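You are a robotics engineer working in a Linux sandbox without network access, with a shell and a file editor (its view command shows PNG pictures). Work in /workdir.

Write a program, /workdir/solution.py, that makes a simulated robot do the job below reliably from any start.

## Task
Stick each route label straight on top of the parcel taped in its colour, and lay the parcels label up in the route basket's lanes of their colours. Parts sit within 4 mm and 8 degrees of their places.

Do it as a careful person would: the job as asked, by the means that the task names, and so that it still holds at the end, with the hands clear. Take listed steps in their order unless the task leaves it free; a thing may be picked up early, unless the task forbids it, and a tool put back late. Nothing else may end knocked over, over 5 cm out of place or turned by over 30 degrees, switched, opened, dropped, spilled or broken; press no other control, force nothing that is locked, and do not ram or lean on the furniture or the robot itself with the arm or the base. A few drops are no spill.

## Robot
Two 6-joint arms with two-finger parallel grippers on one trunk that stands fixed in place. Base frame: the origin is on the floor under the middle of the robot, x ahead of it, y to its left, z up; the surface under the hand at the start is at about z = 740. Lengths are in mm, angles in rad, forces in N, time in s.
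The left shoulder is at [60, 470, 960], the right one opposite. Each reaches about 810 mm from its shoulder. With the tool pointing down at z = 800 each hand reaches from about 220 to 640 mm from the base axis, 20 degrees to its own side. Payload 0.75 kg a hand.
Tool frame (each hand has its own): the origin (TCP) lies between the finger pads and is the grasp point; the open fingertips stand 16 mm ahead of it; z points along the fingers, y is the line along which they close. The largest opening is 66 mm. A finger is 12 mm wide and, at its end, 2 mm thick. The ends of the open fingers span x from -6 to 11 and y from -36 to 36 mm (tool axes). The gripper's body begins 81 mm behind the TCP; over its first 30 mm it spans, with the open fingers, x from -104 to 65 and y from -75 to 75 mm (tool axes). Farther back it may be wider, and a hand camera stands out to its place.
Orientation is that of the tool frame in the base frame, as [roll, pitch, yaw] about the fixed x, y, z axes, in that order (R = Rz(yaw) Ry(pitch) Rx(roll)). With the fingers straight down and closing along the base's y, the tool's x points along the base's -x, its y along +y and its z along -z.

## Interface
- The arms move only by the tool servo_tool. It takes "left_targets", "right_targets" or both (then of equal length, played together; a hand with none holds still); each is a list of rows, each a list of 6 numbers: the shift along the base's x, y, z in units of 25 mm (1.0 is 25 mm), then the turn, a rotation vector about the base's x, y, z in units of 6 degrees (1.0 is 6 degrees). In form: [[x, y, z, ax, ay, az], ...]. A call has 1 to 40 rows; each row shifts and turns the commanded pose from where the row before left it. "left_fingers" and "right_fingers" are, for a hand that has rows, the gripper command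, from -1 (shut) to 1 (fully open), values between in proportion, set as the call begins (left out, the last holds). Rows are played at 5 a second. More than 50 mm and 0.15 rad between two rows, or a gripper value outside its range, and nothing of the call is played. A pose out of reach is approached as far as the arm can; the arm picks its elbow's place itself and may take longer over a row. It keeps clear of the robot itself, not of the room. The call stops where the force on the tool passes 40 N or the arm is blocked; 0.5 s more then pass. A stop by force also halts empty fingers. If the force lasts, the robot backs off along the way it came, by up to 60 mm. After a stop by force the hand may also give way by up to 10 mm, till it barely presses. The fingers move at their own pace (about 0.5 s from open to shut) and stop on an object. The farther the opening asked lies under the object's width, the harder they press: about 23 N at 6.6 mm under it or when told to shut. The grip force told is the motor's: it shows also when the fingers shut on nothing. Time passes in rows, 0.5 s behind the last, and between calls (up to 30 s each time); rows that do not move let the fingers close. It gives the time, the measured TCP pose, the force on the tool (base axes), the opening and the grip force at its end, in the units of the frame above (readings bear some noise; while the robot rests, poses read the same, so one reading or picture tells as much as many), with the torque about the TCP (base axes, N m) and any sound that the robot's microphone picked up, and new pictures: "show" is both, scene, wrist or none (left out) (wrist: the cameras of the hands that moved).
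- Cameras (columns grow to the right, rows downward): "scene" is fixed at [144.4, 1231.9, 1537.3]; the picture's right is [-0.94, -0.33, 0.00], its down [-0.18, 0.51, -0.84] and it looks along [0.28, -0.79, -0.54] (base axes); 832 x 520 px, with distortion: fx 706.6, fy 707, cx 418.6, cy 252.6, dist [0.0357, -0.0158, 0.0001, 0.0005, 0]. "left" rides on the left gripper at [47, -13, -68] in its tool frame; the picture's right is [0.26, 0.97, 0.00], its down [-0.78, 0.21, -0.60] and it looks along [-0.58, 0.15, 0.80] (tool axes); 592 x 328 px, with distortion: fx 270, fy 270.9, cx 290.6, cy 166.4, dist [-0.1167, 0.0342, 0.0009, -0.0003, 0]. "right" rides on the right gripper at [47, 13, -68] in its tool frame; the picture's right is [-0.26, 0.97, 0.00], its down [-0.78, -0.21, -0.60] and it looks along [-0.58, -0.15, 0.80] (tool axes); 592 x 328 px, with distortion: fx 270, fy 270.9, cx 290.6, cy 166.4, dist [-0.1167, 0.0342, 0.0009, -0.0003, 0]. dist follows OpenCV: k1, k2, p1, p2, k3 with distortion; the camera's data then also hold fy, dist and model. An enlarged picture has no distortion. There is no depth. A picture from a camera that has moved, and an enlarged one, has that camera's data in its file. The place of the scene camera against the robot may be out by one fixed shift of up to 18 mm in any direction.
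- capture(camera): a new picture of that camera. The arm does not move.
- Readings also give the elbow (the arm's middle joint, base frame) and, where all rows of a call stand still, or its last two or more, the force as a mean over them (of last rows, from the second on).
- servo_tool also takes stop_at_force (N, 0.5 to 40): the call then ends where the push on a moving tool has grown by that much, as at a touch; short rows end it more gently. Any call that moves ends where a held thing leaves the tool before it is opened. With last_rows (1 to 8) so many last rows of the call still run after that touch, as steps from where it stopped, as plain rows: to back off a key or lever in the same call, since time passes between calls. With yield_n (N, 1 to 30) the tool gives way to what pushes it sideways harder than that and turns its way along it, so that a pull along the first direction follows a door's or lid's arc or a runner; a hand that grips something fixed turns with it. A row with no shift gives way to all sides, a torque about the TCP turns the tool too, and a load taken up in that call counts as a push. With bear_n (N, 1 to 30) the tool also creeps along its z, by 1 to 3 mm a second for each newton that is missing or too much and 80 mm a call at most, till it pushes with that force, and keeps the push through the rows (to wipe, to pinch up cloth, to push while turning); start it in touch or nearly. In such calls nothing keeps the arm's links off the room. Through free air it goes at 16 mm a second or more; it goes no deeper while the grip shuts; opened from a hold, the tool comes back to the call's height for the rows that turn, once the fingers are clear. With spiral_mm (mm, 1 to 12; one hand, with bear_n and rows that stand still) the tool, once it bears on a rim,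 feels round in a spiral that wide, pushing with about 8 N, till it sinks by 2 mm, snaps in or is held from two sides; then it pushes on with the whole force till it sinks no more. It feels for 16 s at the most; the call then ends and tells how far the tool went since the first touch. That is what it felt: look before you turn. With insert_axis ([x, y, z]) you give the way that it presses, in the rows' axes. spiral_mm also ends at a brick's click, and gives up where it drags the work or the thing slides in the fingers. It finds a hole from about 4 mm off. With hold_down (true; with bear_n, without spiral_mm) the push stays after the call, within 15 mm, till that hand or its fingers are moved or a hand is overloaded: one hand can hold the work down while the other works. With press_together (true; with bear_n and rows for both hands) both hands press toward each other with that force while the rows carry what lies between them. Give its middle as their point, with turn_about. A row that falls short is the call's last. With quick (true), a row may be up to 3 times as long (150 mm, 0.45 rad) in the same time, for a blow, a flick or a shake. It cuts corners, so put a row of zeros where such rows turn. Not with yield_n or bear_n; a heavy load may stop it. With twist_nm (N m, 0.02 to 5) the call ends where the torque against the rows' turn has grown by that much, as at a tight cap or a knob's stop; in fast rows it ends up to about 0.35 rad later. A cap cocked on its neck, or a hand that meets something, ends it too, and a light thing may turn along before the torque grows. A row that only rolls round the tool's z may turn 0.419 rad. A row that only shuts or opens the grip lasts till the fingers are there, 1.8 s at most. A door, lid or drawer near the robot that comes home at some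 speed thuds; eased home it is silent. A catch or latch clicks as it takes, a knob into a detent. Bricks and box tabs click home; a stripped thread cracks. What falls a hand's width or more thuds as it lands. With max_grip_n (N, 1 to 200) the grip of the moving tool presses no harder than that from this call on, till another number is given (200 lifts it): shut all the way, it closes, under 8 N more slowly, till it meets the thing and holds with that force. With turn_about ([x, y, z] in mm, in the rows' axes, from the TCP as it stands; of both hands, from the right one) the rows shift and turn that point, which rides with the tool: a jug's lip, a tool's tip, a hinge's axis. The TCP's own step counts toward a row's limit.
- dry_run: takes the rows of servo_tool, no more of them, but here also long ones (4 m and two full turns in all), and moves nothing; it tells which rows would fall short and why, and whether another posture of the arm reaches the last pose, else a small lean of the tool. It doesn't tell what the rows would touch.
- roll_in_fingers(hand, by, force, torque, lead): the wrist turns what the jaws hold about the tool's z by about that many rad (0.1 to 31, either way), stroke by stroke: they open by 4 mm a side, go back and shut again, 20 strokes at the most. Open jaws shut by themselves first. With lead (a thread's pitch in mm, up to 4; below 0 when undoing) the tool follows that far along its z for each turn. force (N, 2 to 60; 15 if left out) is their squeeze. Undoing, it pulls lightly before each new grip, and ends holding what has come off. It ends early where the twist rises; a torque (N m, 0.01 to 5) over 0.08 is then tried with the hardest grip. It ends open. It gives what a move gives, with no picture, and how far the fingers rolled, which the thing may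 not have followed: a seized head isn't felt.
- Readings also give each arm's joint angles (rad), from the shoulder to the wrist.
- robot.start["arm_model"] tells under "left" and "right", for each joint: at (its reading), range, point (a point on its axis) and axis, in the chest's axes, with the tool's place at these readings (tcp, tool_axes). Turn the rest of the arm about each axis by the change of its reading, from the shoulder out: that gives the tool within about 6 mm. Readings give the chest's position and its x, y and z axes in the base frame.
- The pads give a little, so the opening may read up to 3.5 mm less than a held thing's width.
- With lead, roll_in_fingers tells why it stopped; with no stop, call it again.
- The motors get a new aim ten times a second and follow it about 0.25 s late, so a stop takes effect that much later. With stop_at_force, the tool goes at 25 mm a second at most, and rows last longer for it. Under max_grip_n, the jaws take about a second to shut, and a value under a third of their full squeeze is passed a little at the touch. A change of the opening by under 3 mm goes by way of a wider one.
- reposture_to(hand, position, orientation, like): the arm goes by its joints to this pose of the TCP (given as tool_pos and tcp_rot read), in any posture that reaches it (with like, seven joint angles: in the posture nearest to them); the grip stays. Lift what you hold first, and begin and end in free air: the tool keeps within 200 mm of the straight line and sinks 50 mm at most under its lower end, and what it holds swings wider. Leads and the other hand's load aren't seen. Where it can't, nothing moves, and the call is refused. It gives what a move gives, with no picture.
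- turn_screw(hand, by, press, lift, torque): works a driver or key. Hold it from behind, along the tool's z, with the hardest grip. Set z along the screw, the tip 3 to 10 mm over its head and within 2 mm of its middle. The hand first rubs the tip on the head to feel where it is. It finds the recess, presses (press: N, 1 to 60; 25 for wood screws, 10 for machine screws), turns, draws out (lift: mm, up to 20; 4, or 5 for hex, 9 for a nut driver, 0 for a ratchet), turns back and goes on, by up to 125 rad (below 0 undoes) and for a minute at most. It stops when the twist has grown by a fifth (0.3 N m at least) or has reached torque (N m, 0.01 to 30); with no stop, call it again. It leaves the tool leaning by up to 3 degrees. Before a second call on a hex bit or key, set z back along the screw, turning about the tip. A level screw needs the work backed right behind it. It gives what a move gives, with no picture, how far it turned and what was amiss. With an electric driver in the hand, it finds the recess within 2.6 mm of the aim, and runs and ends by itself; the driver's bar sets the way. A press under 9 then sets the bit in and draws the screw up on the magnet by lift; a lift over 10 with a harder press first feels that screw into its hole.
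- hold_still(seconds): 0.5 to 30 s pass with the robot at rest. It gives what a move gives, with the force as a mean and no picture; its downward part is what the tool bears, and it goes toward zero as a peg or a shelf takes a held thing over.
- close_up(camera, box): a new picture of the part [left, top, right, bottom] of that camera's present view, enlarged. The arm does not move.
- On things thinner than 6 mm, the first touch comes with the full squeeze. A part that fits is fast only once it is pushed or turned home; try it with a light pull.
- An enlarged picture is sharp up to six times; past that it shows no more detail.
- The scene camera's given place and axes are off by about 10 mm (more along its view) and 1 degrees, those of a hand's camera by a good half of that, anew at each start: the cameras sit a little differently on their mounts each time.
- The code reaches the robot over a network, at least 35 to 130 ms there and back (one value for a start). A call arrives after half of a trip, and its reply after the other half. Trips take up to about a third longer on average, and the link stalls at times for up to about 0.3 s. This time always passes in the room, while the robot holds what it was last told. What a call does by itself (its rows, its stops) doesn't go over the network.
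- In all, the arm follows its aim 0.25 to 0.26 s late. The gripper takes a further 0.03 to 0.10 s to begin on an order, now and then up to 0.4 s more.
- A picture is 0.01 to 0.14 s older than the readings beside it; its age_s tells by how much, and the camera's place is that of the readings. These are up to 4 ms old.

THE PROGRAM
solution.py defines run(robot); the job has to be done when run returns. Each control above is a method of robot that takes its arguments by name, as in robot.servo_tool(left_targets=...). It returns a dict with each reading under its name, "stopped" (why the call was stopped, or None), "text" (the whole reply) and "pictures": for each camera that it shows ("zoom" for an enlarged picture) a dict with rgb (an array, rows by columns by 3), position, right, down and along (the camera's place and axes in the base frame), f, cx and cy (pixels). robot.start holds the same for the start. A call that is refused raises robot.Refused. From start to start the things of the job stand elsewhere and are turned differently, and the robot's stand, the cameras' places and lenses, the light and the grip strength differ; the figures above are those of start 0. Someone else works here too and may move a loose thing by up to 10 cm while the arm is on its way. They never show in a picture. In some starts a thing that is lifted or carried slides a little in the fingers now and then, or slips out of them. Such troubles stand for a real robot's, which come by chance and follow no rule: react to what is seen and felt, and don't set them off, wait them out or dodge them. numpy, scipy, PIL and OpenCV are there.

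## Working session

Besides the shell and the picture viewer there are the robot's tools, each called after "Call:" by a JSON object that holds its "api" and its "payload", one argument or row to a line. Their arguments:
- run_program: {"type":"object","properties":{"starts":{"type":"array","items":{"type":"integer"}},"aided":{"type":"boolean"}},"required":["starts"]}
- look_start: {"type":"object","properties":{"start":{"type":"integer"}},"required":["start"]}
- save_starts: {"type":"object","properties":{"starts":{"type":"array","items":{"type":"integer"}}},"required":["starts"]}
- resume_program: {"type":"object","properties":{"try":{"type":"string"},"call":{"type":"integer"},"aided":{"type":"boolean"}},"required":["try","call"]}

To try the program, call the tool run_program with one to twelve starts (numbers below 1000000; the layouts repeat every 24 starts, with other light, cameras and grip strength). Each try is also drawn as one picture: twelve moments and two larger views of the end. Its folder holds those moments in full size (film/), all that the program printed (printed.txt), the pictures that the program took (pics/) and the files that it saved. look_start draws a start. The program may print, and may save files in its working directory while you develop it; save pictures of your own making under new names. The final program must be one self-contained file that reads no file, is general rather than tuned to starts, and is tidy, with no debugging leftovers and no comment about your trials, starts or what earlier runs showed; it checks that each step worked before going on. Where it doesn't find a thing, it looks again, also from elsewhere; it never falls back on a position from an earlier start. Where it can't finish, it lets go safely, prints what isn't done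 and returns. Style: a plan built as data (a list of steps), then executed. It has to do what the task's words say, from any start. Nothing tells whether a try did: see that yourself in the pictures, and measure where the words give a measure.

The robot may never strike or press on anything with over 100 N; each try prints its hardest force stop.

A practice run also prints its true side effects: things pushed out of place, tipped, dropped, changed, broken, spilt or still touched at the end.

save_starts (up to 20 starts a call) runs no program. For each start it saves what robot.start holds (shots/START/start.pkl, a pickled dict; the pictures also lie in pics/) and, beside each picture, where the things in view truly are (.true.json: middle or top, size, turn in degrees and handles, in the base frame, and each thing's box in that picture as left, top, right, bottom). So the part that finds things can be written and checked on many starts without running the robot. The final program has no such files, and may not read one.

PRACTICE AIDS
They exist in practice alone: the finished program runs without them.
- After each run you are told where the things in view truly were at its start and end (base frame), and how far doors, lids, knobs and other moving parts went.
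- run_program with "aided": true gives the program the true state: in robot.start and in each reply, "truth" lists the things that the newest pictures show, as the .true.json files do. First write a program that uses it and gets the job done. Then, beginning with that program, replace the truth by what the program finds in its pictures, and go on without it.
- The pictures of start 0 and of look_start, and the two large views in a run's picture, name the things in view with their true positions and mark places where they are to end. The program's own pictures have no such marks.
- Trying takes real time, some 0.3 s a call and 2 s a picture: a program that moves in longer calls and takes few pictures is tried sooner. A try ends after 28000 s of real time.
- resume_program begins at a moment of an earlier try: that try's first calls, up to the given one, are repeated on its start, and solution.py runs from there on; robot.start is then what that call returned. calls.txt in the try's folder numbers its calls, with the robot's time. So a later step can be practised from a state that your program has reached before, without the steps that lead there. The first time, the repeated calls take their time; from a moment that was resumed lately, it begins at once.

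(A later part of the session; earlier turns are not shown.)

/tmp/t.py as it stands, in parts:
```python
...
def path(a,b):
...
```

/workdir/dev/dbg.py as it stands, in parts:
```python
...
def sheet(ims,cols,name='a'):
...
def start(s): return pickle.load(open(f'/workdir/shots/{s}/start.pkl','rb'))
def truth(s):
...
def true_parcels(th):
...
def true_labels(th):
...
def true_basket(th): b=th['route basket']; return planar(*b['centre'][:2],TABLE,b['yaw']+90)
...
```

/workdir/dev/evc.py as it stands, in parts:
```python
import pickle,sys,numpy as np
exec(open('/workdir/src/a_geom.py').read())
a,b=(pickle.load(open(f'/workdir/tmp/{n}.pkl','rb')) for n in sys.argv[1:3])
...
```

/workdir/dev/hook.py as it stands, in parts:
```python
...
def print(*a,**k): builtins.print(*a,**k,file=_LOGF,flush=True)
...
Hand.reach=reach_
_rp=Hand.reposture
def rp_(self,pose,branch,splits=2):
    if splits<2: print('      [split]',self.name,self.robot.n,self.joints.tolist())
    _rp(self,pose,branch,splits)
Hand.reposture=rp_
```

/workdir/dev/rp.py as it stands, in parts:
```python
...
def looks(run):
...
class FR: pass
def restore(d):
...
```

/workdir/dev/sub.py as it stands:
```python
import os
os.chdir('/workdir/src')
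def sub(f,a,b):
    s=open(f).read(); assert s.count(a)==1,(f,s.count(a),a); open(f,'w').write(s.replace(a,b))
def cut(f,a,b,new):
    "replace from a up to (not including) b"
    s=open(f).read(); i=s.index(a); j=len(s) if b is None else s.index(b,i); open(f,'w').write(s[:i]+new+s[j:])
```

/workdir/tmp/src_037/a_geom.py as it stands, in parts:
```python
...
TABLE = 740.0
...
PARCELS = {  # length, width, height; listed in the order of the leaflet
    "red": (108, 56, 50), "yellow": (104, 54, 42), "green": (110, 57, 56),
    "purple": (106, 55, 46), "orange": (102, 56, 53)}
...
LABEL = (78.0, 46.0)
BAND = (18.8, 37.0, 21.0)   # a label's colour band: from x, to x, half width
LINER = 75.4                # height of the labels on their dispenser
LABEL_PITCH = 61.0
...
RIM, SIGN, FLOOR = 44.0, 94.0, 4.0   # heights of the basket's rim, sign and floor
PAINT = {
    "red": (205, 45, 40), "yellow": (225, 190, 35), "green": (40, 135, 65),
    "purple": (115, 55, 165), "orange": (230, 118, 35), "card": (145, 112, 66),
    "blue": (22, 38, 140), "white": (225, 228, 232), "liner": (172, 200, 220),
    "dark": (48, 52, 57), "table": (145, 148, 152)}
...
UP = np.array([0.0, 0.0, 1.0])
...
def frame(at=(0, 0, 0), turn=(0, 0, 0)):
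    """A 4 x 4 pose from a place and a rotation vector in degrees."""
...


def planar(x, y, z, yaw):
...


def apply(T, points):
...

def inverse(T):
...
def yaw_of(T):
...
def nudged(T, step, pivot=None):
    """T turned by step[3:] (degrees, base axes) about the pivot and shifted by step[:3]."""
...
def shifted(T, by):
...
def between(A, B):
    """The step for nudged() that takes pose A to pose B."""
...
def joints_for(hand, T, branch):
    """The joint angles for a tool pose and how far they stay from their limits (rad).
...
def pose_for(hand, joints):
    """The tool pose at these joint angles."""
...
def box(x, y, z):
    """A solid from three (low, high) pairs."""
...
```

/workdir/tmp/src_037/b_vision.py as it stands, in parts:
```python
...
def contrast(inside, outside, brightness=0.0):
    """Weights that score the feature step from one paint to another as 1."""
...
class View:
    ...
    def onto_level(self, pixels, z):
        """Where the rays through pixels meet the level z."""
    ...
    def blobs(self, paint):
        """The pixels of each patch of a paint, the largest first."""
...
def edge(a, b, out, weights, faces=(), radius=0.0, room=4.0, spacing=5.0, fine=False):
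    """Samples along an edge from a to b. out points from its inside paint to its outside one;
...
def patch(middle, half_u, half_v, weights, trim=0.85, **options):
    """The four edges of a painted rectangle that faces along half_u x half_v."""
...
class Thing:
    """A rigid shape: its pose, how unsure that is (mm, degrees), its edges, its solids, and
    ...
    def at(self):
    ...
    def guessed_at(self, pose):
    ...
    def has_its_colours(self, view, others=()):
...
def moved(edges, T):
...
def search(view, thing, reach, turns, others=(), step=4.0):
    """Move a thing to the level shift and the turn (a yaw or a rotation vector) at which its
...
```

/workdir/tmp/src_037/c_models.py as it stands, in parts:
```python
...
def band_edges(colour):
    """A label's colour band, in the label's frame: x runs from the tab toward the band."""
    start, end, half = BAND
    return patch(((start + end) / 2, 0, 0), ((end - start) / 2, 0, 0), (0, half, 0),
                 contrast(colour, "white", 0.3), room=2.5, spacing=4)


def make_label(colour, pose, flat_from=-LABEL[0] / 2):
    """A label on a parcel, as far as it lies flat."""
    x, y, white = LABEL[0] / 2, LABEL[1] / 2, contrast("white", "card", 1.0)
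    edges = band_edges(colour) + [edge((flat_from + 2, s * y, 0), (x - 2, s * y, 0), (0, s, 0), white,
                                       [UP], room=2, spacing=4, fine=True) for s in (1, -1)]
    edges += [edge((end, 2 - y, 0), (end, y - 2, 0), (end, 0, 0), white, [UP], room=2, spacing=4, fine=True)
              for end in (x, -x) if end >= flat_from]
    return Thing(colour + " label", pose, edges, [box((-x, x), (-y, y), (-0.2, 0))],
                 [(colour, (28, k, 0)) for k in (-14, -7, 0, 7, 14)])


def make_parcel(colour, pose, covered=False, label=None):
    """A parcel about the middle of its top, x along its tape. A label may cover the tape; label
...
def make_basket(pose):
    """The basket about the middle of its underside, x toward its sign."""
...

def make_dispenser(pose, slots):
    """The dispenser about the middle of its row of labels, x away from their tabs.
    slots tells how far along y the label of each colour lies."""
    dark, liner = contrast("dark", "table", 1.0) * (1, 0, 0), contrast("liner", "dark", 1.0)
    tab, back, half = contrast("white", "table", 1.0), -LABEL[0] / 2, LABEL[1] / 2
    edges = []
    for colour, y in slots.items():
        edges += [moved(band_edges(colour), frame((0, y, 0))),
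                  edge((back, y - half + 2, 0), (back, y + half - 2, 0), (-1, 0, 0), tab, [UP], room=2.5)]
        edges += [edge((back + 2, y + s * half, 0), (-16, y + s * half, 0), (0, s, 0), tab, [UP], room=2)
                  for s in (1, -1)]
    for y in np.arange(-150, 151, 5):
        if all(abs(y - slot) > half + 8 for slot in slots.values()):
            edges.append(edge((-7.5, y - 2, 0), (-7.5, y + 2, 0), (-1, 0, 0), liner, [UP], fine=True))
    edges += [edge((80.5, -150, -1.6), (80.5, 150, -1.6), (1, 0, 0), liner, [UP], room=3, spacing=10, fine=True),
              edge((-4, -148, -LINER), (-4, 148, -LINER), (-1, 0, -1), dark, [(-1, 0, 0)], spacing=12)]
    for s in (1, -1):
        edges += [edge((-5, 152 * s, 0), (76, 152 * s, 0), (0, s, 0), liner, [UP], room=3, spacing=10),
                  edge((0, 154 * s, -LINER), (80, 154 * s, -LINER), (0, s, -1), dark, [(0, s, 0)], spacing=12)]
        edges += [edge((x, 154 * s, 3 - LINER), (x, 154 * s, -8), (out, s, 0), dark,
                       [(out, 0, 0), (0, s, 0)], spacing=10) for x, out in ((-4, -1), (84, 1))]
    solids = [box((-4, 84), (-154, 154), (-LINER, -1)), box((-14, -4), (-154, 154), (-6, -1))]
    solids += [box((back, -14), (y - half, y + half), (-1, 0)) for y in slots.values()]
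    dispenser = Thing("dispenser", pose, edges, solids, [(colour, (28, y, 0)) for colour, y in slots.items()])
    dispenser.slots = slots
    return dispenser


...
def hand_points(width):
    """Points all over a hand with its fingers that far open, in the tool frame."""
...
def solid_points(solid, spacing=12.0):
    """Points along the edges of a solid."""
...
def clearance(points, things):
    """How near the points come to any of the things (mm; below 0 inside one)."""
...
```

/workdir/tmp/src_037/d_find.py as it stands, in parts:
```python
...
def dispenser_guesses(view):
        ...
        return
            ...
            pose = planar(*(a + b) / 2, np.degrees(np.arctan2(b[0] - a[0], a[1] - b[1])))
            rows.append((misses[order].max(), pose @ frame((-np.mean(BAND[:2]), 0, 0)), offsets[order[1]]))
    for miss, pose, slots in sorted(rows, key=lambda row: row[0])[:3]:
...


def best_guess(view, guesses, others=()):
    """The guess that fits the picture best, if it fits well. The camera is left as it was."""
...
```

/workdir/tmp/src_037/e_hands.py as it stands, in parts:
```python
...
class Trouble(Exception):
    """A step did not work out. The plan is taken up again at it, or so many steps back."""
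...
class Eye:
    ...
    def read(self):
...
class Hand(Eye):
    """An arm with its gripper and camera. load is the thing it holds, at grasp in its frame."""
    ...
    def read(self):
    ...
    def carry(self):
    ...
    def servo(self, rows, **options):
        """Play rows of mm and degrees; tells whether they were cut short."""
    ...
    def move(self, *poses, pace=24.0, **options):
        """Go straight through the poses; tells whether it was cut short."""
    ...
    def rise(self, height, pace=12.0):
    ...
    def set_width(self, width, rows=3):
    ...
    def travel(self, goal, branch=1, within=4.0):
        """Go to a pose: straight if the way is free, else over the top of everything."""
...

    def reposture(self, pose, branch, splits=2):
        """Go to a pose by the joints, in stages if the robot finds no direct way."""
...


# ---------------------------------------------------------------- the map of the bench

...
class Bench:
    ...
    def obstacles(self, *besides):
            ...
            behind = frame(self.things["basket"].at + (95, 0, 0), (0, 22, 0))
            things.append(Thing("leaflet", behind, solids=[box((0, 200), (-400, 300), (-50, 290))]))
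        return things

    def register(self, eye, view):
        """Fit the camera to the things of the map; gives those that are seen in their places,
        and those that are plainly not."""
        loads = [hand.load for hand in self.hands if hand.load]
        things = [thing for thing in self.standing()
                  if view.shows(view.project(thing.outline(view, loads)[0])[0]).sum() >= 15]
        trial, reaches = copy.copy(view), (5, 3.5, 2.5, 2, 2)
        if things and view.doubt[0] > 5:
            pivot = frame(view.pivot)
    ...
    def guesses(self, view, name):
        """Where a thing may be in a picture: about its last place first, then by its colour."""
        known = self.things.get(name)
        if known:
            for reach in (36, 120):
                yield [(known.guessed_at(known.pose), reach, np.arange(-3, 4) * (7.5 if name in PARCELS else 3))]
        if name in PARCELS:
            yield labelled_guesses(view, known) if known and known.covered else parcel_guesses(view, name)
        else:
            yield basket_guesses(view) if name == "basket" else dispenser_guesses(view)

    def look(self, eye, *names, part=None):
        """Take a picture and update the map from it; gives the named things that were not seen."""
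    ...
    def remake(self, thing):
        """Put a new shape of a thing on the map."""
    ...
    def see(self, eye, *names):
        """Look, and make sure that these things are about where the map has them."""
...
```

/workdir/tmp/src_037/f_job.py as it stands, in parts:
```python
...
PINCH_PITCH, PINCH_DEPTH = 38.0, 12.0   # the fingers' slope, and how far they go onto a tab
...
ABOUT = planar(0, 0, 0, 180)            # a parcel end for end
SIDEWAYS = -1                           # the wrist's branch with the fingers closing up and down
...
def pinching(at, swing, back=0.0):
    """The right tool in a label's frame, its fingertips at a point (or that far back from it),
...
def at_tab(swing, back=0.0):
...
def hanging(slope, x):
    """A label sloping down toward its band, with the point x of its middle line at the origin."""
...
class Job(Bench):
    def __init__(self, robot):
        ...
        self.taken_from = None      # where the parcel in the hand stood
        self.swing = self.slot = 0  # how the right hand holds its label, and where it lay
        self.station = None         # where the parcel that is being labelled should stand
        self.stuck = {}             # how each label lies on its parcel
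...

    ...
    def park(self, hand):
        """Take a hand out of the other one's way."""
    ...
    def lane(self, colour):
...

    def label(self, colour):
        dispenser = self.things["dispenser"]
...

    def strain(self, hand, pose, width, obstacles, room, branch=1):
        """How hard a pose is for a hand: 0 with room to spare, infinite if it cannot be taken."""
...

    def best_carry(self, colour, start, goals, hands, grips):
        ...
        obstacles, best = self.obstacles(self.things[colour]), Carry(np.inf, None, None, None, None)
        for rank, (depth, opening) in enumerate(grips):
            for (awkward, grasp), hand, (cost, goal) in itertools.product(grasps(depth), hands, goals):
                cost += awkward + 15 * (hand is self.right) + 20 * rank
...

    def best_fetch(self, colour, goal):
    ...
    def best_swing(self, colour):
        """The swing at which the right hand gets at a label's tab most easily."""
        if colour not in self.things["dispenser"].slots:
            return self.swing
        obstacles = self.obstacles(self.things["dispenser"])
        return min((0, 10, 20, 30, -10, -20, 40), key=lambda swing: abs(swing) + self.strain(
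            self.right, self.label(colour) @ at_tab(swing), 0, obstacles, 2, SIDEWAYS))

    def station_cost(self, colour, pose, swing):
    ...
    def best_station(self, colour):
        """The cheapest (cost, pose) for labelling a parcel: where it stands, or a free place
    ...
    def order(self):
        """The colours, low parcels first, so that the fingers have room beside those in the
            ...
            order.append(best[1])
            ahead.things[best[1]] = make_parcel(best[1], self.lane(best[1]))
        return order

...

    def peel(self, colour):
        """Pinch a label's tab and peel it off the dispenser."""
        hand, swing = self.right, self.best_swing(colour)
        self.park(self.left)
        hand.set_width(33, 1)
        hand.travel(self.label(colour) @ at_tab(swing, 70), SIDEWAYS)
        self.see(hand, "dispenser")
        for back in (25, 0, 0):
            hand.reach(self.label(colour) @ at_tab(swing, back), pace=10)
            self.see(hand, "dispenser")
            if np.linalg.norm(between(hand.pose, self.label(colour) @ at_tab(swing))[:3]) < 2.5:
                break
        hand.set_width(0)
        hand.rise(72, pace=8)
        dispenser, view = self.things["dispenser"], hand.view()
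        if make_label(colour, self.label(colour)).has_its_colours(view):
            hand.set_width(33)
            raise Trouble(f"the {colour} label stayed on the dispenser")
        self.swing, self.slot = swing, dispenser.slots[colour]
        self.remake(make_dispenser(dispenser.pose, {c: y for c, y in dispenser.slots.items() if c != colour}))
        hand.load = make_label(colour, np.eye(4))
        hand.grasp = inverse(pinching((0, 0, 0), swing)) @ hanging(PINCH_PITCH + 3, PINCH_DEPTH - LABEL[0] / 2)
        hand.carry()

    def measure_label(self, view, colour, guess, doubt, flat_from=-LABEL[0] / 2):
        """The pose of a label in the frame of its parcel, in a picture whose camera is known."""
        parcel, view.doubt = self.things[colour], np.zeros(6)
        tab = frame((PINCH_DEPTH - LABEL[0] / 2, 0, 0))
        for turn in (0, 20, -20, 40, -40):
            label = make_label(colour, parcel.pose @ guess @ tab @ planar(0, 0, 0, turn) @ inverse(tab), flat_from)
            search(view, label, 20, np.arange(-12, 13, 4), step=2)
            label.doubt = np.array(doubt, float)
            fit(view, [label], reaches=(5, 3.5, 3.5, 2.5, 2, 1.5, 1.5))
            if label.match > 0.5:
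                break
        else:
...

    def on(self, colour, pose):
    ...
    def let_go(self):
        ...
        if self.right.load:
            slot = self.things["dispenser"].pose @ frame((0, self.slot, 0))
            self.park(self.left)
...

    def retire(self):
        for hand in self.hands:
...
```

```bash
cd /workdir; cat > /tmp/e.py <<'E'
exec(open('/workdir/dev/sub.py').read())
cut('c_models.py','def make_dispenser(pose, slots):','    for y in np.arange(-150, 151, 5):','''def make_waiting_label(colour, pose):
    """A label on the dispenser, with its tab standing out over the bench."""
    tab, back, half = contrast("white", "table", 1.0), -LABEL[0] / 2, LABEL[1] / 2
    edges = band_edges(colour) + [
        edge((back, 2 - half, 0), (back, half - 2, 0), (-1, 0, 0), tab, [UP], room=2.5, spacing=3),
        *(edge((back + 2, s * half, 0), (-16, s * half, 0), (0, s, 0), tab, [UP], room=2, spacing=3)
          for s in (1, -1))]
    return Thing(colour + " label", pose, edges, [box((back, -14), (-half, half), (-1, 0))], band_marks(colour))


def make_dispenser(pose, slots):
    """The dispenser about the middle of its row of labels, x away from their tabs.
    slots tells how far along y the label of each colour lies."""
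    dark, liner = contrast("dark", "table", 1.0) * (1, 0, 0), contrast("liner", "dark", 1.0)
    labels = [make_waiting_label(colour, frame((0, y, 0))) for colour, y in slots.items()]
    edges = [moved([label.edges], label.pose) for label in labels]
''')
sub('c_models.py','if all(abs(y - slot) > half + 8 for slot in slots.values()):','if all(abs(y - slot) > LABEL[1] / 2 + 8 for slot in slots.values()):')
sub('c_models.py','    solids += [box((back, -14), (y - half, y + half), (-1, 0)) for y in slots.values()]\n','    solids += [label.solids[0] + label.at for label in labels]\n')
sub('c_models.py','''    return Thing(colour + " label", pose, edges, [box((-x, x), (-y, y), (-0.2, 0))],
                 [(colour, (28, k, 0)) for k in (-14, -7, 0, 7, 14)])
''','''    return Thing(colour + " label", pose, edges, [box((-x, x), (-y, y), (-0.2, 0))], band_marks(colour))
''')
sub('c_models.py','def make_label(colour, pose, flat_from','''def band_marks(colour):
    return [(colour, (BAND_MIDDLE, y, 0)) for y in (-14, -7, 0, 7, 14)]


def make_label(colour, pose, flat_from''')
sub('c_models.py','''    dispenser = Thing("dispenser", pose, edges, solids, [(colour, (28, y, 0)) for colour, y in slots.items()])
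''','''    dispenser = Thing("dispenser", pose, edges, solids, [(c, (BAND_MIDDLE, y, 0)) for c, y in slots.items()])
''')
sub('c_models.py','''    return patch(((start + end) / 2, 0, 0), ((end - start) / 2, 0, 0), (0, half, 0),''','''    return patch((BAND_MIDDLE, 0, 0), ((end - start) / 2, 0, 0), (0, half, 0),''')
sub('a_geom.py','LINER = 75.4 ','BAND_MIDDLE = (BAND[0] + BAND[1]) / 2\nLINER = 75.4 ')
sub('d_find.py','frame((-np.mean(BAND[:2]), 0, 0))','frame((-BAND_MIDDLE, 0, 0))')
sub('d_find.py','def best_guess(','''def label_guesses(view, label, dispenser):
    """Where a label may have shifted to on the dispenser, apart from the others."""
    taken = [apply(dispenser.pose, point) for _, point in dispenser.marks]
    for blob in view.blobs(label.marks[0][0])[:3]:
        band = view.onto_level(blob, label.at[2]).mean(0)
        if np.linalg.norm(band - label.at) < 110 and all(np.linalg.norm(band - at) > 30 for at in taken):
            for turn in range(-45, 46, 15):
                pose = planar(*band, yaw_of(label.pose) + turn) @ frame((-BAND_MIDDLE, 0, 0))
                yield label.guessed_at(pose), 16, (-5, 0, 5)


def best_guess(''')
sub('e_hands.py','''        known = self.things.get(name)
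        if known:
            for reach in (36, 120):
                yield [(known.guessed_at(known.pose), reach, np.arange(-3, 4) * (7.5 if name in PARCELS else 3))]
''','''        known = self.things.get(name)
        if name.endswith("label"):
            yield label_guesses(view, known, self.things["dispenser"])
            return
        if known:
            for reach in (36, 120):
                yield [(known.guessed_at(known.pose), reach, np.arange(-3, 4) * (7.5 if name in PARCELS else 3))]
''')
sub('e_hands.py','''            things.append(Thing("leaflet", behind, solids=[box((0, 200), (-400, 300), (-50, 290))]))
        return things
''','''            things.append(Thing("leaflet", behind, solids=[box((0, 200), (-400, 300), (-50, 290))]))
        if self.things.get("dispenser") in things:
            things.append(self.berth())
        return things

    def berth(self):
        """The room about and under the labels' tabs, which shift at a touch."""
        dispenser = self.things["dispenser"]
        return Thing("tabs", dispenser.pose,
                     solids=[box((-45, -14), (y - 29, y + 29), (-LINER, 6)) for y in dispenser.slots.values()])
''')
cut('e_hands.py','    def reposture(self, pose, branch, splits=2):','# ---------------------------------------------------------------- the map of the bench','''    def reposture(self, pose, branch):
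        """Go to a pose by the joints."""
        joints = joints_for(self.name, nudged(pose, -self.error), branch)[0]
        if joints is None:
            raise Trouble(f"a place is out of the {self.name} hand's reach")
        goal, turning = pose_for(self.name, joints), np.sign(joints - self.joints)
        try:
            self.bench.reading = self.robot.reposture_to(
                hand=self.name, position=goal[:3, 3].tolist(), like=joints.tolist(),
                orientation=Rotation.from_matrix(goal[:3, :3]).as_euler("xyz").tolist())
        except self.robot.Refused:
            self.steer(joints)
        self.turning = turning
        self.carry()

    def steer(self, joints):
        """Lead the tool along the way on which all joints turn evenly, with the shoulder raised
        wherever that way dips. The arm may halt where its wrist straightens, and then goes on."""
        def aloft(joints):
            poses = (pose_for(self.name, joints - lift * np.eye(7)[1]) for lift in np.arange(0, 0.5, 0.01))
            return next(pose for pose in poses if apply(pose, body)[:, 2].min() >= lowest)

        body = self.body()
        for _ in range(4):
            lowest = min(TABLE + SIGN + 40, *(apply(pose_for(self.name, end), body)[:, 2].min()
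                                              for end in (self.joints, joints)))
            way = np.linspace(self.joints, joints, int(np.abs(joints - self.joints).max() / 0.06) + 2)
            if self.servo([between(a, b) for a, b in itertools.pairwise(map(aloft, way))]):
                break
            if np.abs(joints - self.joints).max() < 0.3:
                return
        raise Trouble(f"the {self.name} arm finds no way to turn its wrist")


''')
cut('f_job.py','    def label(self, colour):','    def strain(','''    def waiting(self, colour):
        """The label of a colour, as long as it lies on the dispenser."""
        dispenser = self.things["dispenser"]
        if colour in dispenser.slots:
            return make_waiting_label(colour, dispenser.pose @ frame((0, dispenser.slots[colour], 0)))
        return self.things.get(colour + " label")

    def vacate(self, colour):
        """Count a label no longer as a part of the dispenser."""
        dispenser = self.things["dispenser"]
        self.remake(make_dispenser(dispenser.pose, {c: y for c, y in dispenser.slots.items() if c != colour}))

''')
sub('f_job.py','''        if colour not in self.things["dispenser"].slots:
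            return self.swing
        obstacles = self.obstacles(self.things["dispenser"])
        return min((0, 10, 20, 30, -10, -20, 40), key=lambda swing: abs(swing) + self.strain(
            self.right, self.label(colour) @ at_tab(swing), 0, obstacles, 2, SIDEWAYS))
''','''        label = self.waiting(colour)
        if label is None:
            return self.swing
        obstacles = self.obstacles(self.things["dispenser"], label)
        return min((0, 10, 20, 30, -10, -20, 40), key=lambda swing: abs(swing) + self.strain(
            self.right, label.pose @ at_tab(swing), 0, obstacles, 2, SIDEWAYS))
''')
sub('f_job.py','''        for rank, (depth, opening) in enumerate(grips):
''','''        if clearance(apply(start, solid_points(self.things[colour].solids[0])), [self.berth()]) < 0:
            return best
        for rank, (depth, opening) in enumerate(grips):
''')
sub('f_job.py','''            ahead.things[best[1]] = make_parcel(best[1], self.lane(best[1]))
''','''            ahead.remake(make_parcel(best[1], self.lane(best[1])))
            ahead.vacate(best[1])
''')
cut('f_job.py','    def peel(self, colour):','    def measure_label(','''    def peel(self, colour):
        """Pinch a label's tab and peel it off the dispenser."""
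        def pinch(back=0.0):
            return self.things[name].pose @ at_tab(swing, back)

        hand, name, swing = self.right, colour + " label", self.best_swing(colour)
        self.remake(self.waiting(colour))
        self.vacate(colour)
        self.park(self.left)
        hand.set_width(33, 1)
        hand.travel(pinch(70), SIDEWAYS)
        self.see(hand, name)
        if clearance(apply(pinch(), hand_points(0)), [self.things["dispenser"]]) < 2:
            raise Trouble(f"the tab of the {name} does not stand free")
        for back in (25, 0, 0):
            hand.reach(pinch(back), pace=10)
            self.see(hand, name)
            if np.linalg.norm(between(hand.pose, pinch())[:3]) < 2.5:
                break
        hand.set_width(0)
        hand.rise(72, pace=8)
        label = self.things.pop(name)
        self.look(hand)
        view = self.last_view
        left_behind = label if label.has_its_colours(view) else best_guess(
            view, label_guesses(view, label, self.things["dispenser"]))
        if left_behind:
            self.remake(left_behind)
            hand.set_width(33)
            raise Trouble(f"the {name} stayed on the dispenser")
        self.swing, self.slot, hand.load = swing, label.pose, make_label(colour, np.eye(4))
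        hand.grasp = inverse(pinching((0, 0, 0), swing)) @ hanging(PINCH_PITCH + 3, PINCH_DEPTH - LABEL[0] / 2)
        hand.carry()

''')
cut('f_job.py','            slot = self.things["dispenser"].pose @ frame((0, self.slot, 0))','    def retire(','''            self.park(self.left)
            self.right.travel(shifted(self.slot @ at_tab(self.swing), UP * 72), SIDEWAYS)
            self.right.move(self.slot @ at_tab(self.swing), pace=6)
            self.right.load = None
            self.right.set_width(20)
            self.right.move(self.slot @ at_tab(self.swing, 50), pace=6)

''')
sub('f_job.py','''        self.swing = self.slot = 0  # how the right hand holds its label, and where it lay
''','''        self.swing = 0              # how the right hand holds its label
        self.slot = None            # where that label lay
''')
sub('../dev/hook.py','''_rp=Hand.reposture
def rp_(self,pose,branch,splits=2):
    if splits<2: print('      [split]',self.name,self.robot.n,self.joints.tolist())
    _rp(self,pose,branch,splits)
Hand.reposture=rp_
''','''_st=Hand.steer
def st_(self,q):
    n=self.robot.n; q0=self.joints.tolist()
    try: _st(self,q)
    finally: print('      [steer]',self.name,n,self.robot.n,q0,q.round(2).tolist(),(self.joints-q).round(2).tolist())
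Hand.steer=st_
''')
E
python3 /tmp/e.py; dev/b.sh x5
cat > dev/t28.py <<'E'
exec(open('/workdir/dev/rp.py').read())
import re
def peel_looks(run):
    log=open(f'/workdir/runs/{run}/log.txt').read().split('\n'); c=None; out=[]
    for l in log:
        if l.startswith('== '): c=l.split()[2] if l.startswith('== peel') else None
        m=re.match(r' L(\d+) c\d+ right',l)
        if c and m: out.append((c,int(m[1])))
    return out
def alllooks(run):
    run=glob.glob(f'/workdir/runs/{run}')[0]; out=[]
    pics=[p for p in sorted(glob.glob(run+'/pics/*.png'),key=lambda p:int(os.path.basename(p).split('_')[0])) if not os.path.basename(p).startswith('000_')]
    with open(run+'/looks.pkl','rb') as f:
        while True:
            try: d=pickle.loads(zlib.decompress(pickle.load(f)))
            except EOFError: break
            d['pic']=pics[d['n']-1] if d['n']<=len(pics) else None; out.append(d)
    return out
for run in sys.argv[1:]:
    A=alllooks(run); L={d['L']:d for d in A}
    pl=peel_looks(run)
    for c,n in pl:
        job,eye=restore(L[n]); name=c+' label'
        if c not in job.things['dispenser'].slots: continue
        old=job.waiting(c).pose; j0,e0=restore(L[n]); r0=j0.look(e0,'dispenser'); rel0=inverse(e0.pose)@j0.waiting(c).pose
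        job.remake(job.waiting(c)); job.vacate(c); r=job.look(eye,name); t=job.things[name]; d=job.things['dispenser']
        rel=inverse(eye.pose)@t.pose
        print(run[-7:],n,c,r0,r,f'{t.found}/{t.sought}~{t.match:.2f} dis {d.found}/{d.sought}~{d.match:.2f}','moved',between(old,t.pose)[[0,1,5]],'rel',between(rel0,rel)[:3],'clr',[round(clearance(apply(t.pose@at_tab(s),hand_points(0)),[d])) for s in (-20,0,40)])
        nxt=A[L[n]['n']] if L[n]['n']<len(A) else None
        if nxt and nxt['eye']=='right' and (c,nxt['L']) not in pl and nxt['eyes']['right']['load'] is None:
            job,eye=restore(nxt); label=job.waiting(c); job.vacate(c); t0=time.time(); job.look(eye); v=job.last_view
            lb=best_guess(v,label_guesses(v,label,job.things['dispenser']))
            print('    after lift',[t.name for t in job.last_seen],label.has_its_colours(v),lb and (between(label.pose,lb.pose),lb.found,lb.sought),round(time.time()-t0,1))
E
python3 dev/t28.py 037_start6 037_start7 037_start20 037_start2 2>&1 | cut -c1-200
```

```text
1953 lines
_start6 14 red [] [] 54/54~1.00 dis 134/144~0.99 moved [ 0.   0.2 -0.2] rel [0.1 0.1 0.3] clr [9, 12, 1]
_start6 15 red [] [] 54/54~1.00 dis 125/137~0.98 moved [ 0.   0.1 -0.1] rel [0.  0.  0.1] clr [9, 12, 1]
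_start6 16 red [] [] 48/48~1.00 dis 88/105~0.93 moved [-0.1  0.1 -0.3] rel [ 0.1  0.  -0.1] clr [10, 12, 1]
    after lift ['dispenser'] True (array([-4.9, 15. , -0. ,  0. ,  0. , -5.3]), 50, 54) 0.2
_start7 12 orange [] [] 49/49~1.00 dis 94/103~0.99 moved [ 0.2 -0.2  0.2] rel [0.1 0.1 0.1] clr [9, 11, 10]
_start7 13 orange [] [] 54/54~1.00 dis 87/97~0.97 moved [ 0.2 -0.2 -0.1] rel [-0.1  0.1  0.1] clr [9, 12, 10]
_start7 14 orange [] [] 48/48~1.00 dis 79/89~0.96 moved [ 0.  -0.  -0.2] rel [ 0.  0. -0.] clr [9, 12, 10]
    after lift ['green', 'dispenser'] False None 0.1
_start7 45 yellow [] [] 54/54~1.00 dis 23/33~0.88 moved [-0.1 -0.2 -0.1] rel [-0.1 -0.1 -0.5] clr [10, 12, 11]
_start7 46 yellow [] [] 53/53~1.00 dis 25/37~0.88 moved [ 0.1  0.1 -0.3] rel [ 0.2  0.  -0.4] clr [10, 12, 11]
_start7 47 yellow [] [] 48/48~1.00 dis 20/30~0.87 moved [ 0.2  0.  -0.6] rel [ 0.  0. -0.] clr [10, 12, 11]
    after lift ['dispenser'] False None 0.1
_start7 89 purple [] [] 50/50~1.00 dis 26/37~0.76 moved [-0.2  0.1  0. ] rel [ 0.2 -0.1 -0.8] clr [10, 12, 11]
_start7 90 purple [] [] 53/53~1.00 dis 37/48~0.77 moved [-0.  -0.  -0.2] rel [-0.  -0.  -0.3] clr [10, 12, 11]
_start7 91 purple [] [] 48/48~1.00 dis 32/44~0.73 moved [ 0.  -0.1 -0.3] rel [-0.  -0.  -0.1] clr [10, 12, 11]
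    after lift ['dispenser'] False None 0.1
_start7 121 red [] [] 54/54~1.00 dis 74/85~0.87 moved [ 0.2  0.1 -0.2] rel [ 0.  0. -0.] clr [9, 12, 10]
_start7 122 red [] [] 53/54~0.97 dis 71/83~0.57 moved [-0.1  0.1 -0.1] rel [ 0.  -0.1 -0.3] clr [10, 12, 11]
_start7 123 red [] [] 48/48~1.00 dis 69/84~0.57 moved [-0.1  0.5 -0.3] rel [ 0.   0.  -0.1] clr [10, 12, 11]
    after lift ['green', 'dispenser'] False None 0.1
_start7 154 green ['dispenser'] [] 46/46~1.00 dis 88/100~0.88 moved [ 1.4  0.6 28.5] rel [1.7 1.5 1. ] clr [9, 8, -12]
_start7 156 green ['dispenser'] [] 46/46~1.00 dis 90/101~0.89 moved [ 0.6  2.4 28.6] rel [2.2 2.  0.6] clr [9, 8, -12]
_start7 158 green ['dispenser'] [] 46/46~1.00 dis 88/101~0.87 moved [ 0.7  3.7 28.6] rel [2.7 2.1 1.1] clr [9, 8, -12]
_start7 160 green ['dispenser'] [] 46/46~1.00 dis 90/101~0.89 moved [ 0.3  4.5 28.6] rel [3.1 1.9 0.4] clr [9, 8, -12]
_start7 162 green ['dispenser'] [] 44/44~1.00 dis 67/84~0.80 moved [ 1.1  3.7 28.6] rel [3.2 2.  1. ] clr [8, 8, -12]
start20 5 green [] [] 47/47~1.00 dis 152/170~0.99 moved [0.1 0.  0.2] rel [ 0.2 -0.  -0.3] clr [10, 12, 1]
start20 6 green [] [] 54/54~1.00 dis 126/143~0.97 moved [ 0.  -0.2 -0.2] rel [-0.1 -0.  -0.1] clr [10, 12, 1]
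start20 7 green [] [] 48/48~1.00 dis 100/109~0.98 moved [ 0.  -0.3 -0.3] rel [-0.2  0.  -0. ] clr [10, 12, 1]
    after lift ['dispenser', 'green'] False None 0.3
start20 37 yellow ['dispenser'] [] 44/52~0.72 dis 18/34~0.63 moved [-0.1  1.2  0.1] rel [6.2 0.8 7.5] clr [10, 12, 11]
start20 39 yellow [] [] 49/49~1.00 dis 20/30~0.85 moved [-0.2 -0.2  0.2] rel [ 0.1 -0.  -1. ] clr [10, 13, 11]
start20 40 yellow [] [] 54/54~1.00 dis 26/38~0.87 moved [-0.1  0.2 -0.2] rel [ 0.4 -0.  -0.6] clr [10, 12, 11]
start20 41 yellow [] [] 48/48~1.00 dis 25/37~0.82 moved [ 0.2  0.1 -0.6] rel [ 0.2  0.  -0.3] clr [10, 12, 11]
    after lift [] False None 0.1
start20 71 red [] [] 54/54~1.00 dis 100/120~0.96 moved [-0.1 -0.5 -0. ] rel [ 0.1 -0.  -0.9] clr [10, 12, 11]
start20 72 red [] [] 54/54~1.00 dis 95/113~0.94 moved [-0.1 -0.5 -0.2] rel [-0.1  0.  -0.5] clr [10, 12, 11]
start20 73 red [] [] 48/48~1.00 dis 97/109~0.96 moved [-0.1 -0.6 -0.4] rel [-0.1  0.  -0.3] clr [10, 12, 11]
    after lift ['dispenser'] False None 0.1
start20 103 purple [] [] 54/54~1.00 dis 43/59~0.87 moved [-0.1  0.2 -0.2] rel [ 0.6 -0.  -0.7] clr [10, 12, 11]
start20 104 purple [] [] 54/54~1.00 dis 40/54~0.93 moved [-0.1  0.2 -0.3] rel [ 0.4 -0.  -0.6] clr [10, 12, 11]
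start20 105 purple [] [] 48/48~1.00 dis 39/53~0.89 moved [ 0.   0.2 -0.4] rel [ 0.4  0.  -0.4] clr [10, 12, 11]
    after lift ['dispenser'] False None 0.1
start20 135 orange [] [] 54/54~1.00 dis 53/70~0.76 moved [-0.2 -0.  -0.2] rel [ 0.1 -0.1 -0.5] clr [10, 12, 11]
start20 136 orange [] [] 54/54~1.00 dis 48/65~0.74 moved [-0.   0.  -0.2] rel [ 0.  -0.  -0.3] clr [10, 12, 11]
start20 137 orange [] [] 48/48~1.00 dis 47/63~0.75 moved [-0.  -0.  -0.3] rel [ 0.1 -0.  -0.3] clr [10, 12, 11]
    after lift ['dispenser'] False None 0.1
_start2 17 green [] [] 54/54~1.00 dis 190/213~0.89 moved [ 0.1 -0.1 -0.1] rel [-0.1  0.   0.1] clr [10, 12, 1]
_start2 18 green [] [] 50/50~1.00 dis 98/113~0.81 moved [-0.1 -0.2 -0.1] rel [-0.3 -0.   0.1] clr [10, 12, 1]
_start2 19 green [] [] 44/44~1.00 dis 69/82~0.93 moved [-0.1 -0.2 -0.2] rel [-0.3 -0.   0.1] clr [10, 12, 1]
    after lift ['dispenser'] False None 0.1
_start2 70 yellow [] [] 54/54~1.00 dis 32/42~0.91 moved [ 0.   0.1 -0.3] rel [ 0.4 -0.  -0.9] clr [10, 12, 11]
_start2 71 yellow [] [] 54/54~1.00 dis 30/40~0.92 moved [ 0.   0.2 -0.4] rel [ 0.4 -0.  -0.6] clr [10, 12, 11]
_start2 72 yellow [] [] 48/48~1.00 dis 28/39~0.87 moved [ 0.2  0.1 -0.6] rel [ 0.2  0.  -0.3] clr [10, 12, 11]
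    after lift ['dispenser'] False None 0.1
_start2 102 purple [] [] 54/54~1.00 dis 48/58~0.89 moved [-0.   0.2 -0.2] rel [ 0.4 -0.  -0.6] clr [10, 12, 11]
_start2 103 purple [] [] 54/54~1.00 dis 45/55~0.93 moved [ 0.   0.2 -0.3] rel [ 0.4  0.  -0.4] clr [10, 12, 11]
_start2 104 purple [] [] 48/48~1.00 dis 44/55~0.91 moved [ 0.1  0.1 -0.4] rel [ 0.3  0.  -0.2] clr [10, 12, 11]
    after lift ['dispenser'] False None 0.1
_start2 134 red [] [] 54/54~1.00 dis 95/108~0.97 moved [-0.1 -0.1 -0.2] rel [ 0.2  0.  -0.4] clr [10, 12, 11]
_start2 135 red [] [] 54/54~1.00 dis 89/99~0.96 moved [-0.1 -0.4 -0.2] rel [-0.  -0.  -0.3] clr [10, 12, 11]
_start2 136 red [] [] 47/48~0.97 dis 83/96~0.86 moved [-0.1 -0.4 -0.3] rel [ 0.   0.1 -0.2] clr [9, 12, 10]
    after lift ['dispenser'] False None 0.0
_start2 166 orange [] [] 54/54~1.00 dis 59/71~0.83 moved [-0.2 -0.1 -0.2] rel [ 0.1 -0.1 -0.4] clr [10, 12, 11]
_start2 167 orange [] [] 54/54~1.00 dis 52/67~0.78 moved [-0.1  0.  -0.2] rel [-0.  -0.  -0.3] clr [10, 12, 11]
_start2 168 orange [] [] 48/48~1.00 dis 52/64~0.81 moved [-0.  -0.1 -0.3] rel [ 0.1  0.  -0.1] clr [10, 12, 11]
    after lift ['dispenser'] False None 0.0
```

```bash
cd /workdir; cat > /tmp/e.py <<'E'
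exec(open('/workdir/dev/sub.py').read())
cut('f_job.py','    def vacate(self, colour):','    def strain(','''    def without(self, colour):
        """The dispenser without one of its labels."""
        dispenser = self.things["dispenser"]
        return make_dispenser(dispenser.pose, {c: y for c, y in dispenser.slots.items() if c != colour})

''')
sub('f_job.py','ahead.vacate(best[1])','ahead.remake(ahead.without(best[1]))')
sub('f_job.py','self.vacate(colour)','self.remake(self.without(colour))')
sub('f_job.py','obstacles = self.obstacles(self.things["dispenser"], label)','obstacles = [*self.obstacles(self.things["dispenser"], label), self.without(colour)]')
E
python3 /tmp/e.py; sed -i 's/job.vacate(c)/job.remake(job.without(c))/' dev/t28.py
cat > dev/t29.py <<'E'
"plan all layouts from the truth"
import multiprocessing as mp
exec(open('/workdir/dev/rp.py').read())
cv2.setNumThreads(1)
def plan(s):
    r=FR(); r.start=start(s); job=Job(r); th=truth(s); t0=time.time()
    job.things=dict(true_parcels(th)); job.things['basket']=make_basket(true_basket(th))
    d=th['label dispenser']; D=planar(*d['centre'][:2],TABLE+LINER,d['yaw']+90)@frame((-35,0,0))
    slots={c:round(apply(inverse(D),l.at)[1]/61)*61 for c,l in true_labels(th).items()}
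    job.things['dispenser']=make_dispenser(D,slots)
    if len(job.things)<7 or len(slots)<5: return f'{s} incomplete {list(job.things)} {slots}'
    corners=np.vstack([apply(t.pose,solid_points(so,999)) for t in job.things.values() for so in t.solids]); job.known_bench=cv2.convexHull(corners[:,:2].astype(np.float32))
    gap=min(clearance(apply(job.things[c].pose,solid_points(job.things[c].solids[0])),[job.berth()]) for c in PARCELS)
    out=[f'{s:2d} berth {gap:.0f}']
    for c in job.order():
        cost,st=job.best_station(c)
        if st is None: out.append(f'{c[:3]} NONE')
        else:
            here=any(np.allclose(st,job.things[c].pose@e) for e in (np.eye(4),ABOUT)); k=None if here else job.best_fetch(c,st)
            out.append(f'{c[:3]} {cost:.0f} h{yaw_of(st):.0f} s{job.best_swing(c)}'+('' if here else f' {k.hand.name[0]}{k.opening}'))
        job.remake(make_parcel(c,job.lane(c))); job.remake(job.without(c))
    return ' | '.join(out)+f' {time.time()-t0:.0f}s'
if __name__=='__main__':
    with mp.Pool(2) as p:
        for o in p.imap(plan,range(24)): print(o,flush=True)
E
OMP_NUM_THREADS=1 timeout 570 python3 dev/t29.py
```

```text
 0 berth 63 | yel 18 h75 s0 l66 | pur 21 h75 s0 l66 | red 13 h30 s0 l66 | ora 23 h30 s0 l66 | gre 20 h60 s20 r66 62s
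 1 berth 11 | red 26 h45 s0 l66 | yel 27 h45 s0 l66 | pur 26 h45 s0 l66 | ora 24 h45 s0 l66 | gre 19 h75 s0 l66 32smultiprocessing.pool.RemoteTraceback: 
"""
Traceback (most recent call last):
  File "/workdir/dev/t29.py", line 8, in plan
    d=th['label dispenser']; D=planar(*d['centre'][:2],TABLE+LINER,d['yaw']+90)@frame((-35,0,0))
      ~~^^^^^^^^^^^^^^^^^^^
KeyError: 'label dispenser'
"""

The above exception was the direct cause of the following exception:

Traceback (most recent call last):
  File "/workdir/dev/t29.py", line 25, in <module>
    for o in p.imap(plan,range(24)): print(o,flush=True)
             ~~~~~~^^^^^^^^^^^^^^^^
KeyError: 'label dispenser'
```

```bash
cd /workdir; cat > dev/t29.py <<'E'
"plan all layouts from the surveyed maps"
import multiprocessing as mp,re
exec(open('/workdir/dev/rp.py').read())
cv2.setNumThreads(1)
def plan(s):
    runs=[r for r in sorted(glob.glob('/workdir/runs/*')) if int(r.split('start')[-1])%24==s and os.path.basename(r)[:3] in ('026','028','032','036','037')]
    log=open(runs[-1]+'/log.txt').read(); n=int(re.search(r' L(\d+)',log[log.index('== order'):])[1])
    job,_=restore(looks(os.path.basename(runs[-1])+'/../'+os.path.basename(runs[-1]))[n]) if 0 else restore(looks1(runs[-1])[n]); t0=time.time()
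    corners=np.vstack([apply(t.pose,solid_points(so,999)) for t in job.things.values() for so in t.solids]); job.known_bench=cv2.convexHull(corners[:,:2].astype(np.float32))
    gap=min(clearance(apply(job.things[c].pose,solid_points(job.things[c].solids[0])),[job.berth()]) for c in PARCELS)
    out=[f'{s:2d} berth {gap:.0f}']
    for c in job.order():
        cost,st=job.best_station(c)
        if st is None: out.append(f'{c[:3]} NONE')
        else:
            here=any(np.allclose(st,job.things[c].pose@e) for e in (np.eye(4),ABOUT)); k=None if here else job.best_fetch(c,st)
            out.append(f'{c[:3]} {cost:.0f} h{yaw_of(st):.0f} s{job.best_swing(c)}'+('' if here else f' {k.hand.name[0]}{k.opening}'))
        job.remake(make_parcel(c,job.lane(c))); job.remake(job.without(c))
    return ' | '.join(out)+f' {time.time()-t0:.0f}s'
def looks1(run):
    out={}
    with open(run+'/looks.pkl','rb') as f:
        for _ in range(25):
            try: d=pickle.loads(zlib.decompress(pickle.load(f))); d['pic']=None; out[d['L']]=d
            except EOFError: break
    return out
if __name__=='__main__':
    with mp.Pool(2) as p:
        for o in p.imap(plan,range(2,24)): print(o,flush=True)
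E
OMP_NUM_THREADS=1 timeout 575 python3 dev/t29.py
```

```text
 2 berth 34 | gre 13 h30 s10 l66 | yel 14 h30 s0 l66 | pur 16 h30 s0 l66 | red 13 h30 s0 l66 | ora 13 h30 s0 l66 55s
 3 berth 16 | red 22 h30 s0 l66 | yel 22 h30 s0 l66 | pur 21 h30 s0 l66 | ora 13 h30 s0 l66 | gre 29 h45 s0 r66 37s
 4 berth 24 | pur 20 h90 s0 l66 | yel 20 h90 s0 l66 | red 22 h30 s0 l66 | ora 16 h30 s0 l66 | gre 24 h30 s0 r66 48s
 5 berth 9 | red 22 h30 s0 l66 | yel 40 h15 s10 l66 | pur 29 h30 s-10 l66 | ora 22 h30 s0 l66 | gre 16 h30 s0 l66 38s
 6 berth 69 | red 38 h45 s0 l66 | pur 20 h90 s0 l66 | yel 22 h90 s0 l66 | ora 20 h90 s0 l66 | gre 22 h60 s20 r66 37s
 7 berth 26 | ora 14 h30 s0 l66 | yel 13 h30 s0 l66 | pur 13 h30 s0 l66 | red 13 h30 s0 l66 | gre 17 h30 s0 l66 30s
 8 berth 36 | red 14 h30 s0 l66 | yel 14 h30 s0 l66 | pur 17 h30 s0 l66 | ora 24 h30 s0 l66 | gre 25 h30 s0 r66 37s
 9 berth 37 | red 38 h60 s10 l66 | yel 25 h75 s0 l66 | pur 24 h75 s0 l66 | ora 26 h75 s0 l66 | gre 14 h45 s30 l66 30s
10 berth 125 | pur 30 h90 s0 l66 | ora 30 h90 s0 l66 | gre 16 h60 s30 l66 | yel 22 h90 s0 l66 | red 23 h75 s10 r66 61s
11 berth 62 | pur 31 h60 s-10 l66 | yel 23 h60 s-20 l66 | ora 18 h60 s-10 l66 | gre 14 h30 s0 l66 | red 46 h30 s0 r66 52s
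12 berth 51 | pur 23 h30 s0 l66 | red 19 h30 s0 l66 | yel 20 h90 s0 l66 | ora 15 h30 s0 l66 | gre 24 h30 s10 l66 45s
13 berth 79 | red 13 h30 s0 l66 | yel 13 h30 s0 l66 | pur 17 h30 s0 l66 | ora 28 h30 s0 l66 | gre 21 h30 s0 r66 55s
14 berth 97 | pur 45 h90 s0 l66 | yel 20 h45 s0 l66 | ora 18 h30 s0 l66 | gre 16 h30 s10 l66 | red 31 h30 s0 r66 59s
15 berth 10 | red 17 h30 s10 l66 | yel 16 h45 s0 l66 | pur 16 h45 s0 l66 | ora 15 h45 s0 l66 | gre 16 h60 s20 l66 19s
16 berth 72 | red 12 h99 s0 | yel 14 h30 s0 l66 | pur 14 h30 s0 l66 | ora 15 h30 s0 l66 | gre NONE 33s
17 berth -11 | pur 20 h90 s0 l66 | yel 23 h105 s-10 l66 | red 28 h90 s0 l66 | ora 22 h75 s0 l66 | gre NONE 39s
18 berth 49 | red 25 h45 s0 l66 | yel 26 h45 s0 l66 | pur 20 h90 s0 l66 | ora 22 h90 s0 l66 | gre 22 h75 s0 r66 43s
19 berth 75 | pur 14 h30 s0 l66 | yel 15 h30 s0 l66 | red 13 h30 s0 l66 | ora 13 h30 s0 l66 | gre 20 h30 s0 l66 44s
20 berth 2 | yel NONE | pur NONE | red 29 h30 s0 l66 | ora 28 h30 s0 l66 | gre 25 h45 s0 l66 45s
21 berth 47 | gre 19 h75 s0 l66 | yel 16 h30 s0 l66 | pur 13 h30 s0 l66 | red 13 h30 s0 l66 | ora 13 h30 s0 l66 34s
22 berth 20 | pur 29 h45 s0 l66 | yel 24 h45 s0 l66 | red 5 h29 s0 | ora 37 h30 s0 l66 | gre 28 h30 s0 r66 47s
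23 berth -1 | yel 28 h30 s0 l66 | pur 18 h30 s0 l66 | ora 21 h30 s0 l66 | gre 13 h30 s0 l66 | red 22 h30 s0 l66 42s
```

```bash
cd /workdir; cat > dev/t30.py <<'E'
"top view of the surveyed map"
import re
exec(open('/workdir/dev/t29.py').read().split("if __name__")[0])
ims=[]
for s in map(int,sys.argv[1:]):
    runs=[r for r in sorted(glob.glob('/workdir/runs/*')) if int(r.split('start')[-1])%24==s and os.path.basename(r)[:3] in ('026','028','032','036','037')]
    log=open(runs[-1]+'/log.txt').read(); n=int(re.search(r' L(\d+)',log[log.index('== order'):])[1])
    job,_=restore(looks1(runs[-1])[n])
    im=np.full((560,1000,3),255,np.uint8); px=lambda P:np.int32(np.c_[640-P[:,1],740-P[:,0]])
    for t in [*job.things.values(),job.berth()]:
        for so in t.solids: cv2.polylines(im,[cv2.convexHull(px(apply(t.pose,solid_points(so,999))))],True,PAINT.get(t.name,(0,0,0) if t.name!='tabs' else (0,180,255)),2)
    for c in PARCELS: cv2.circle(im,tuple(px(apply(job.waiting(c).pose,[(28,0,0)]))[0]),9,PAINT[c],-1)
    cv2.putText(im,str(s),(10,30),0,1,(0,0,0)); ims.append(im)
    print(s,{c:(job.things[c].at[:2].round(),round(yaw_of(job.things[c].pose))) for c in PARCELS})
sheet(ims,2,'a')
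E
python3 dev/t30.py 20 17 23 7
```

```text
20 {'red': (array([327., 131.]), 11), 'yellow': (array([360., 489.]), 65), 'green': (array([313.,  18.]), 88), 'purple': (array([349., 226.]), 166), 'orange': (array([346., 359.]), 169)}
17 {'red': (array([365., -82.]), 78), 'yellow': (array([295., 475.]), 109), 'green': (array([ 456., -120.]), 80), 'purple': (array([327., 192.]), 26), 'orange': (array([331., 326.]), 178)}
23 {'red': (array([408., -49.]), 172), 'yellow': (array([389., 551.]), 95), 'green': (array([288., 102.]), 79), 'purple': (array([387., 214.]), 94), 'orange': (array([351., 351.]), 164)}
7 {'red': (array([367., 209.]), 9), 'yellow': (array([340., 443.]), 177), 'green': (array([366., -46.]), 151), 'purple': (array([385., 325.]), 17), 'orange': (array([342.,  94.]), -179)}
```

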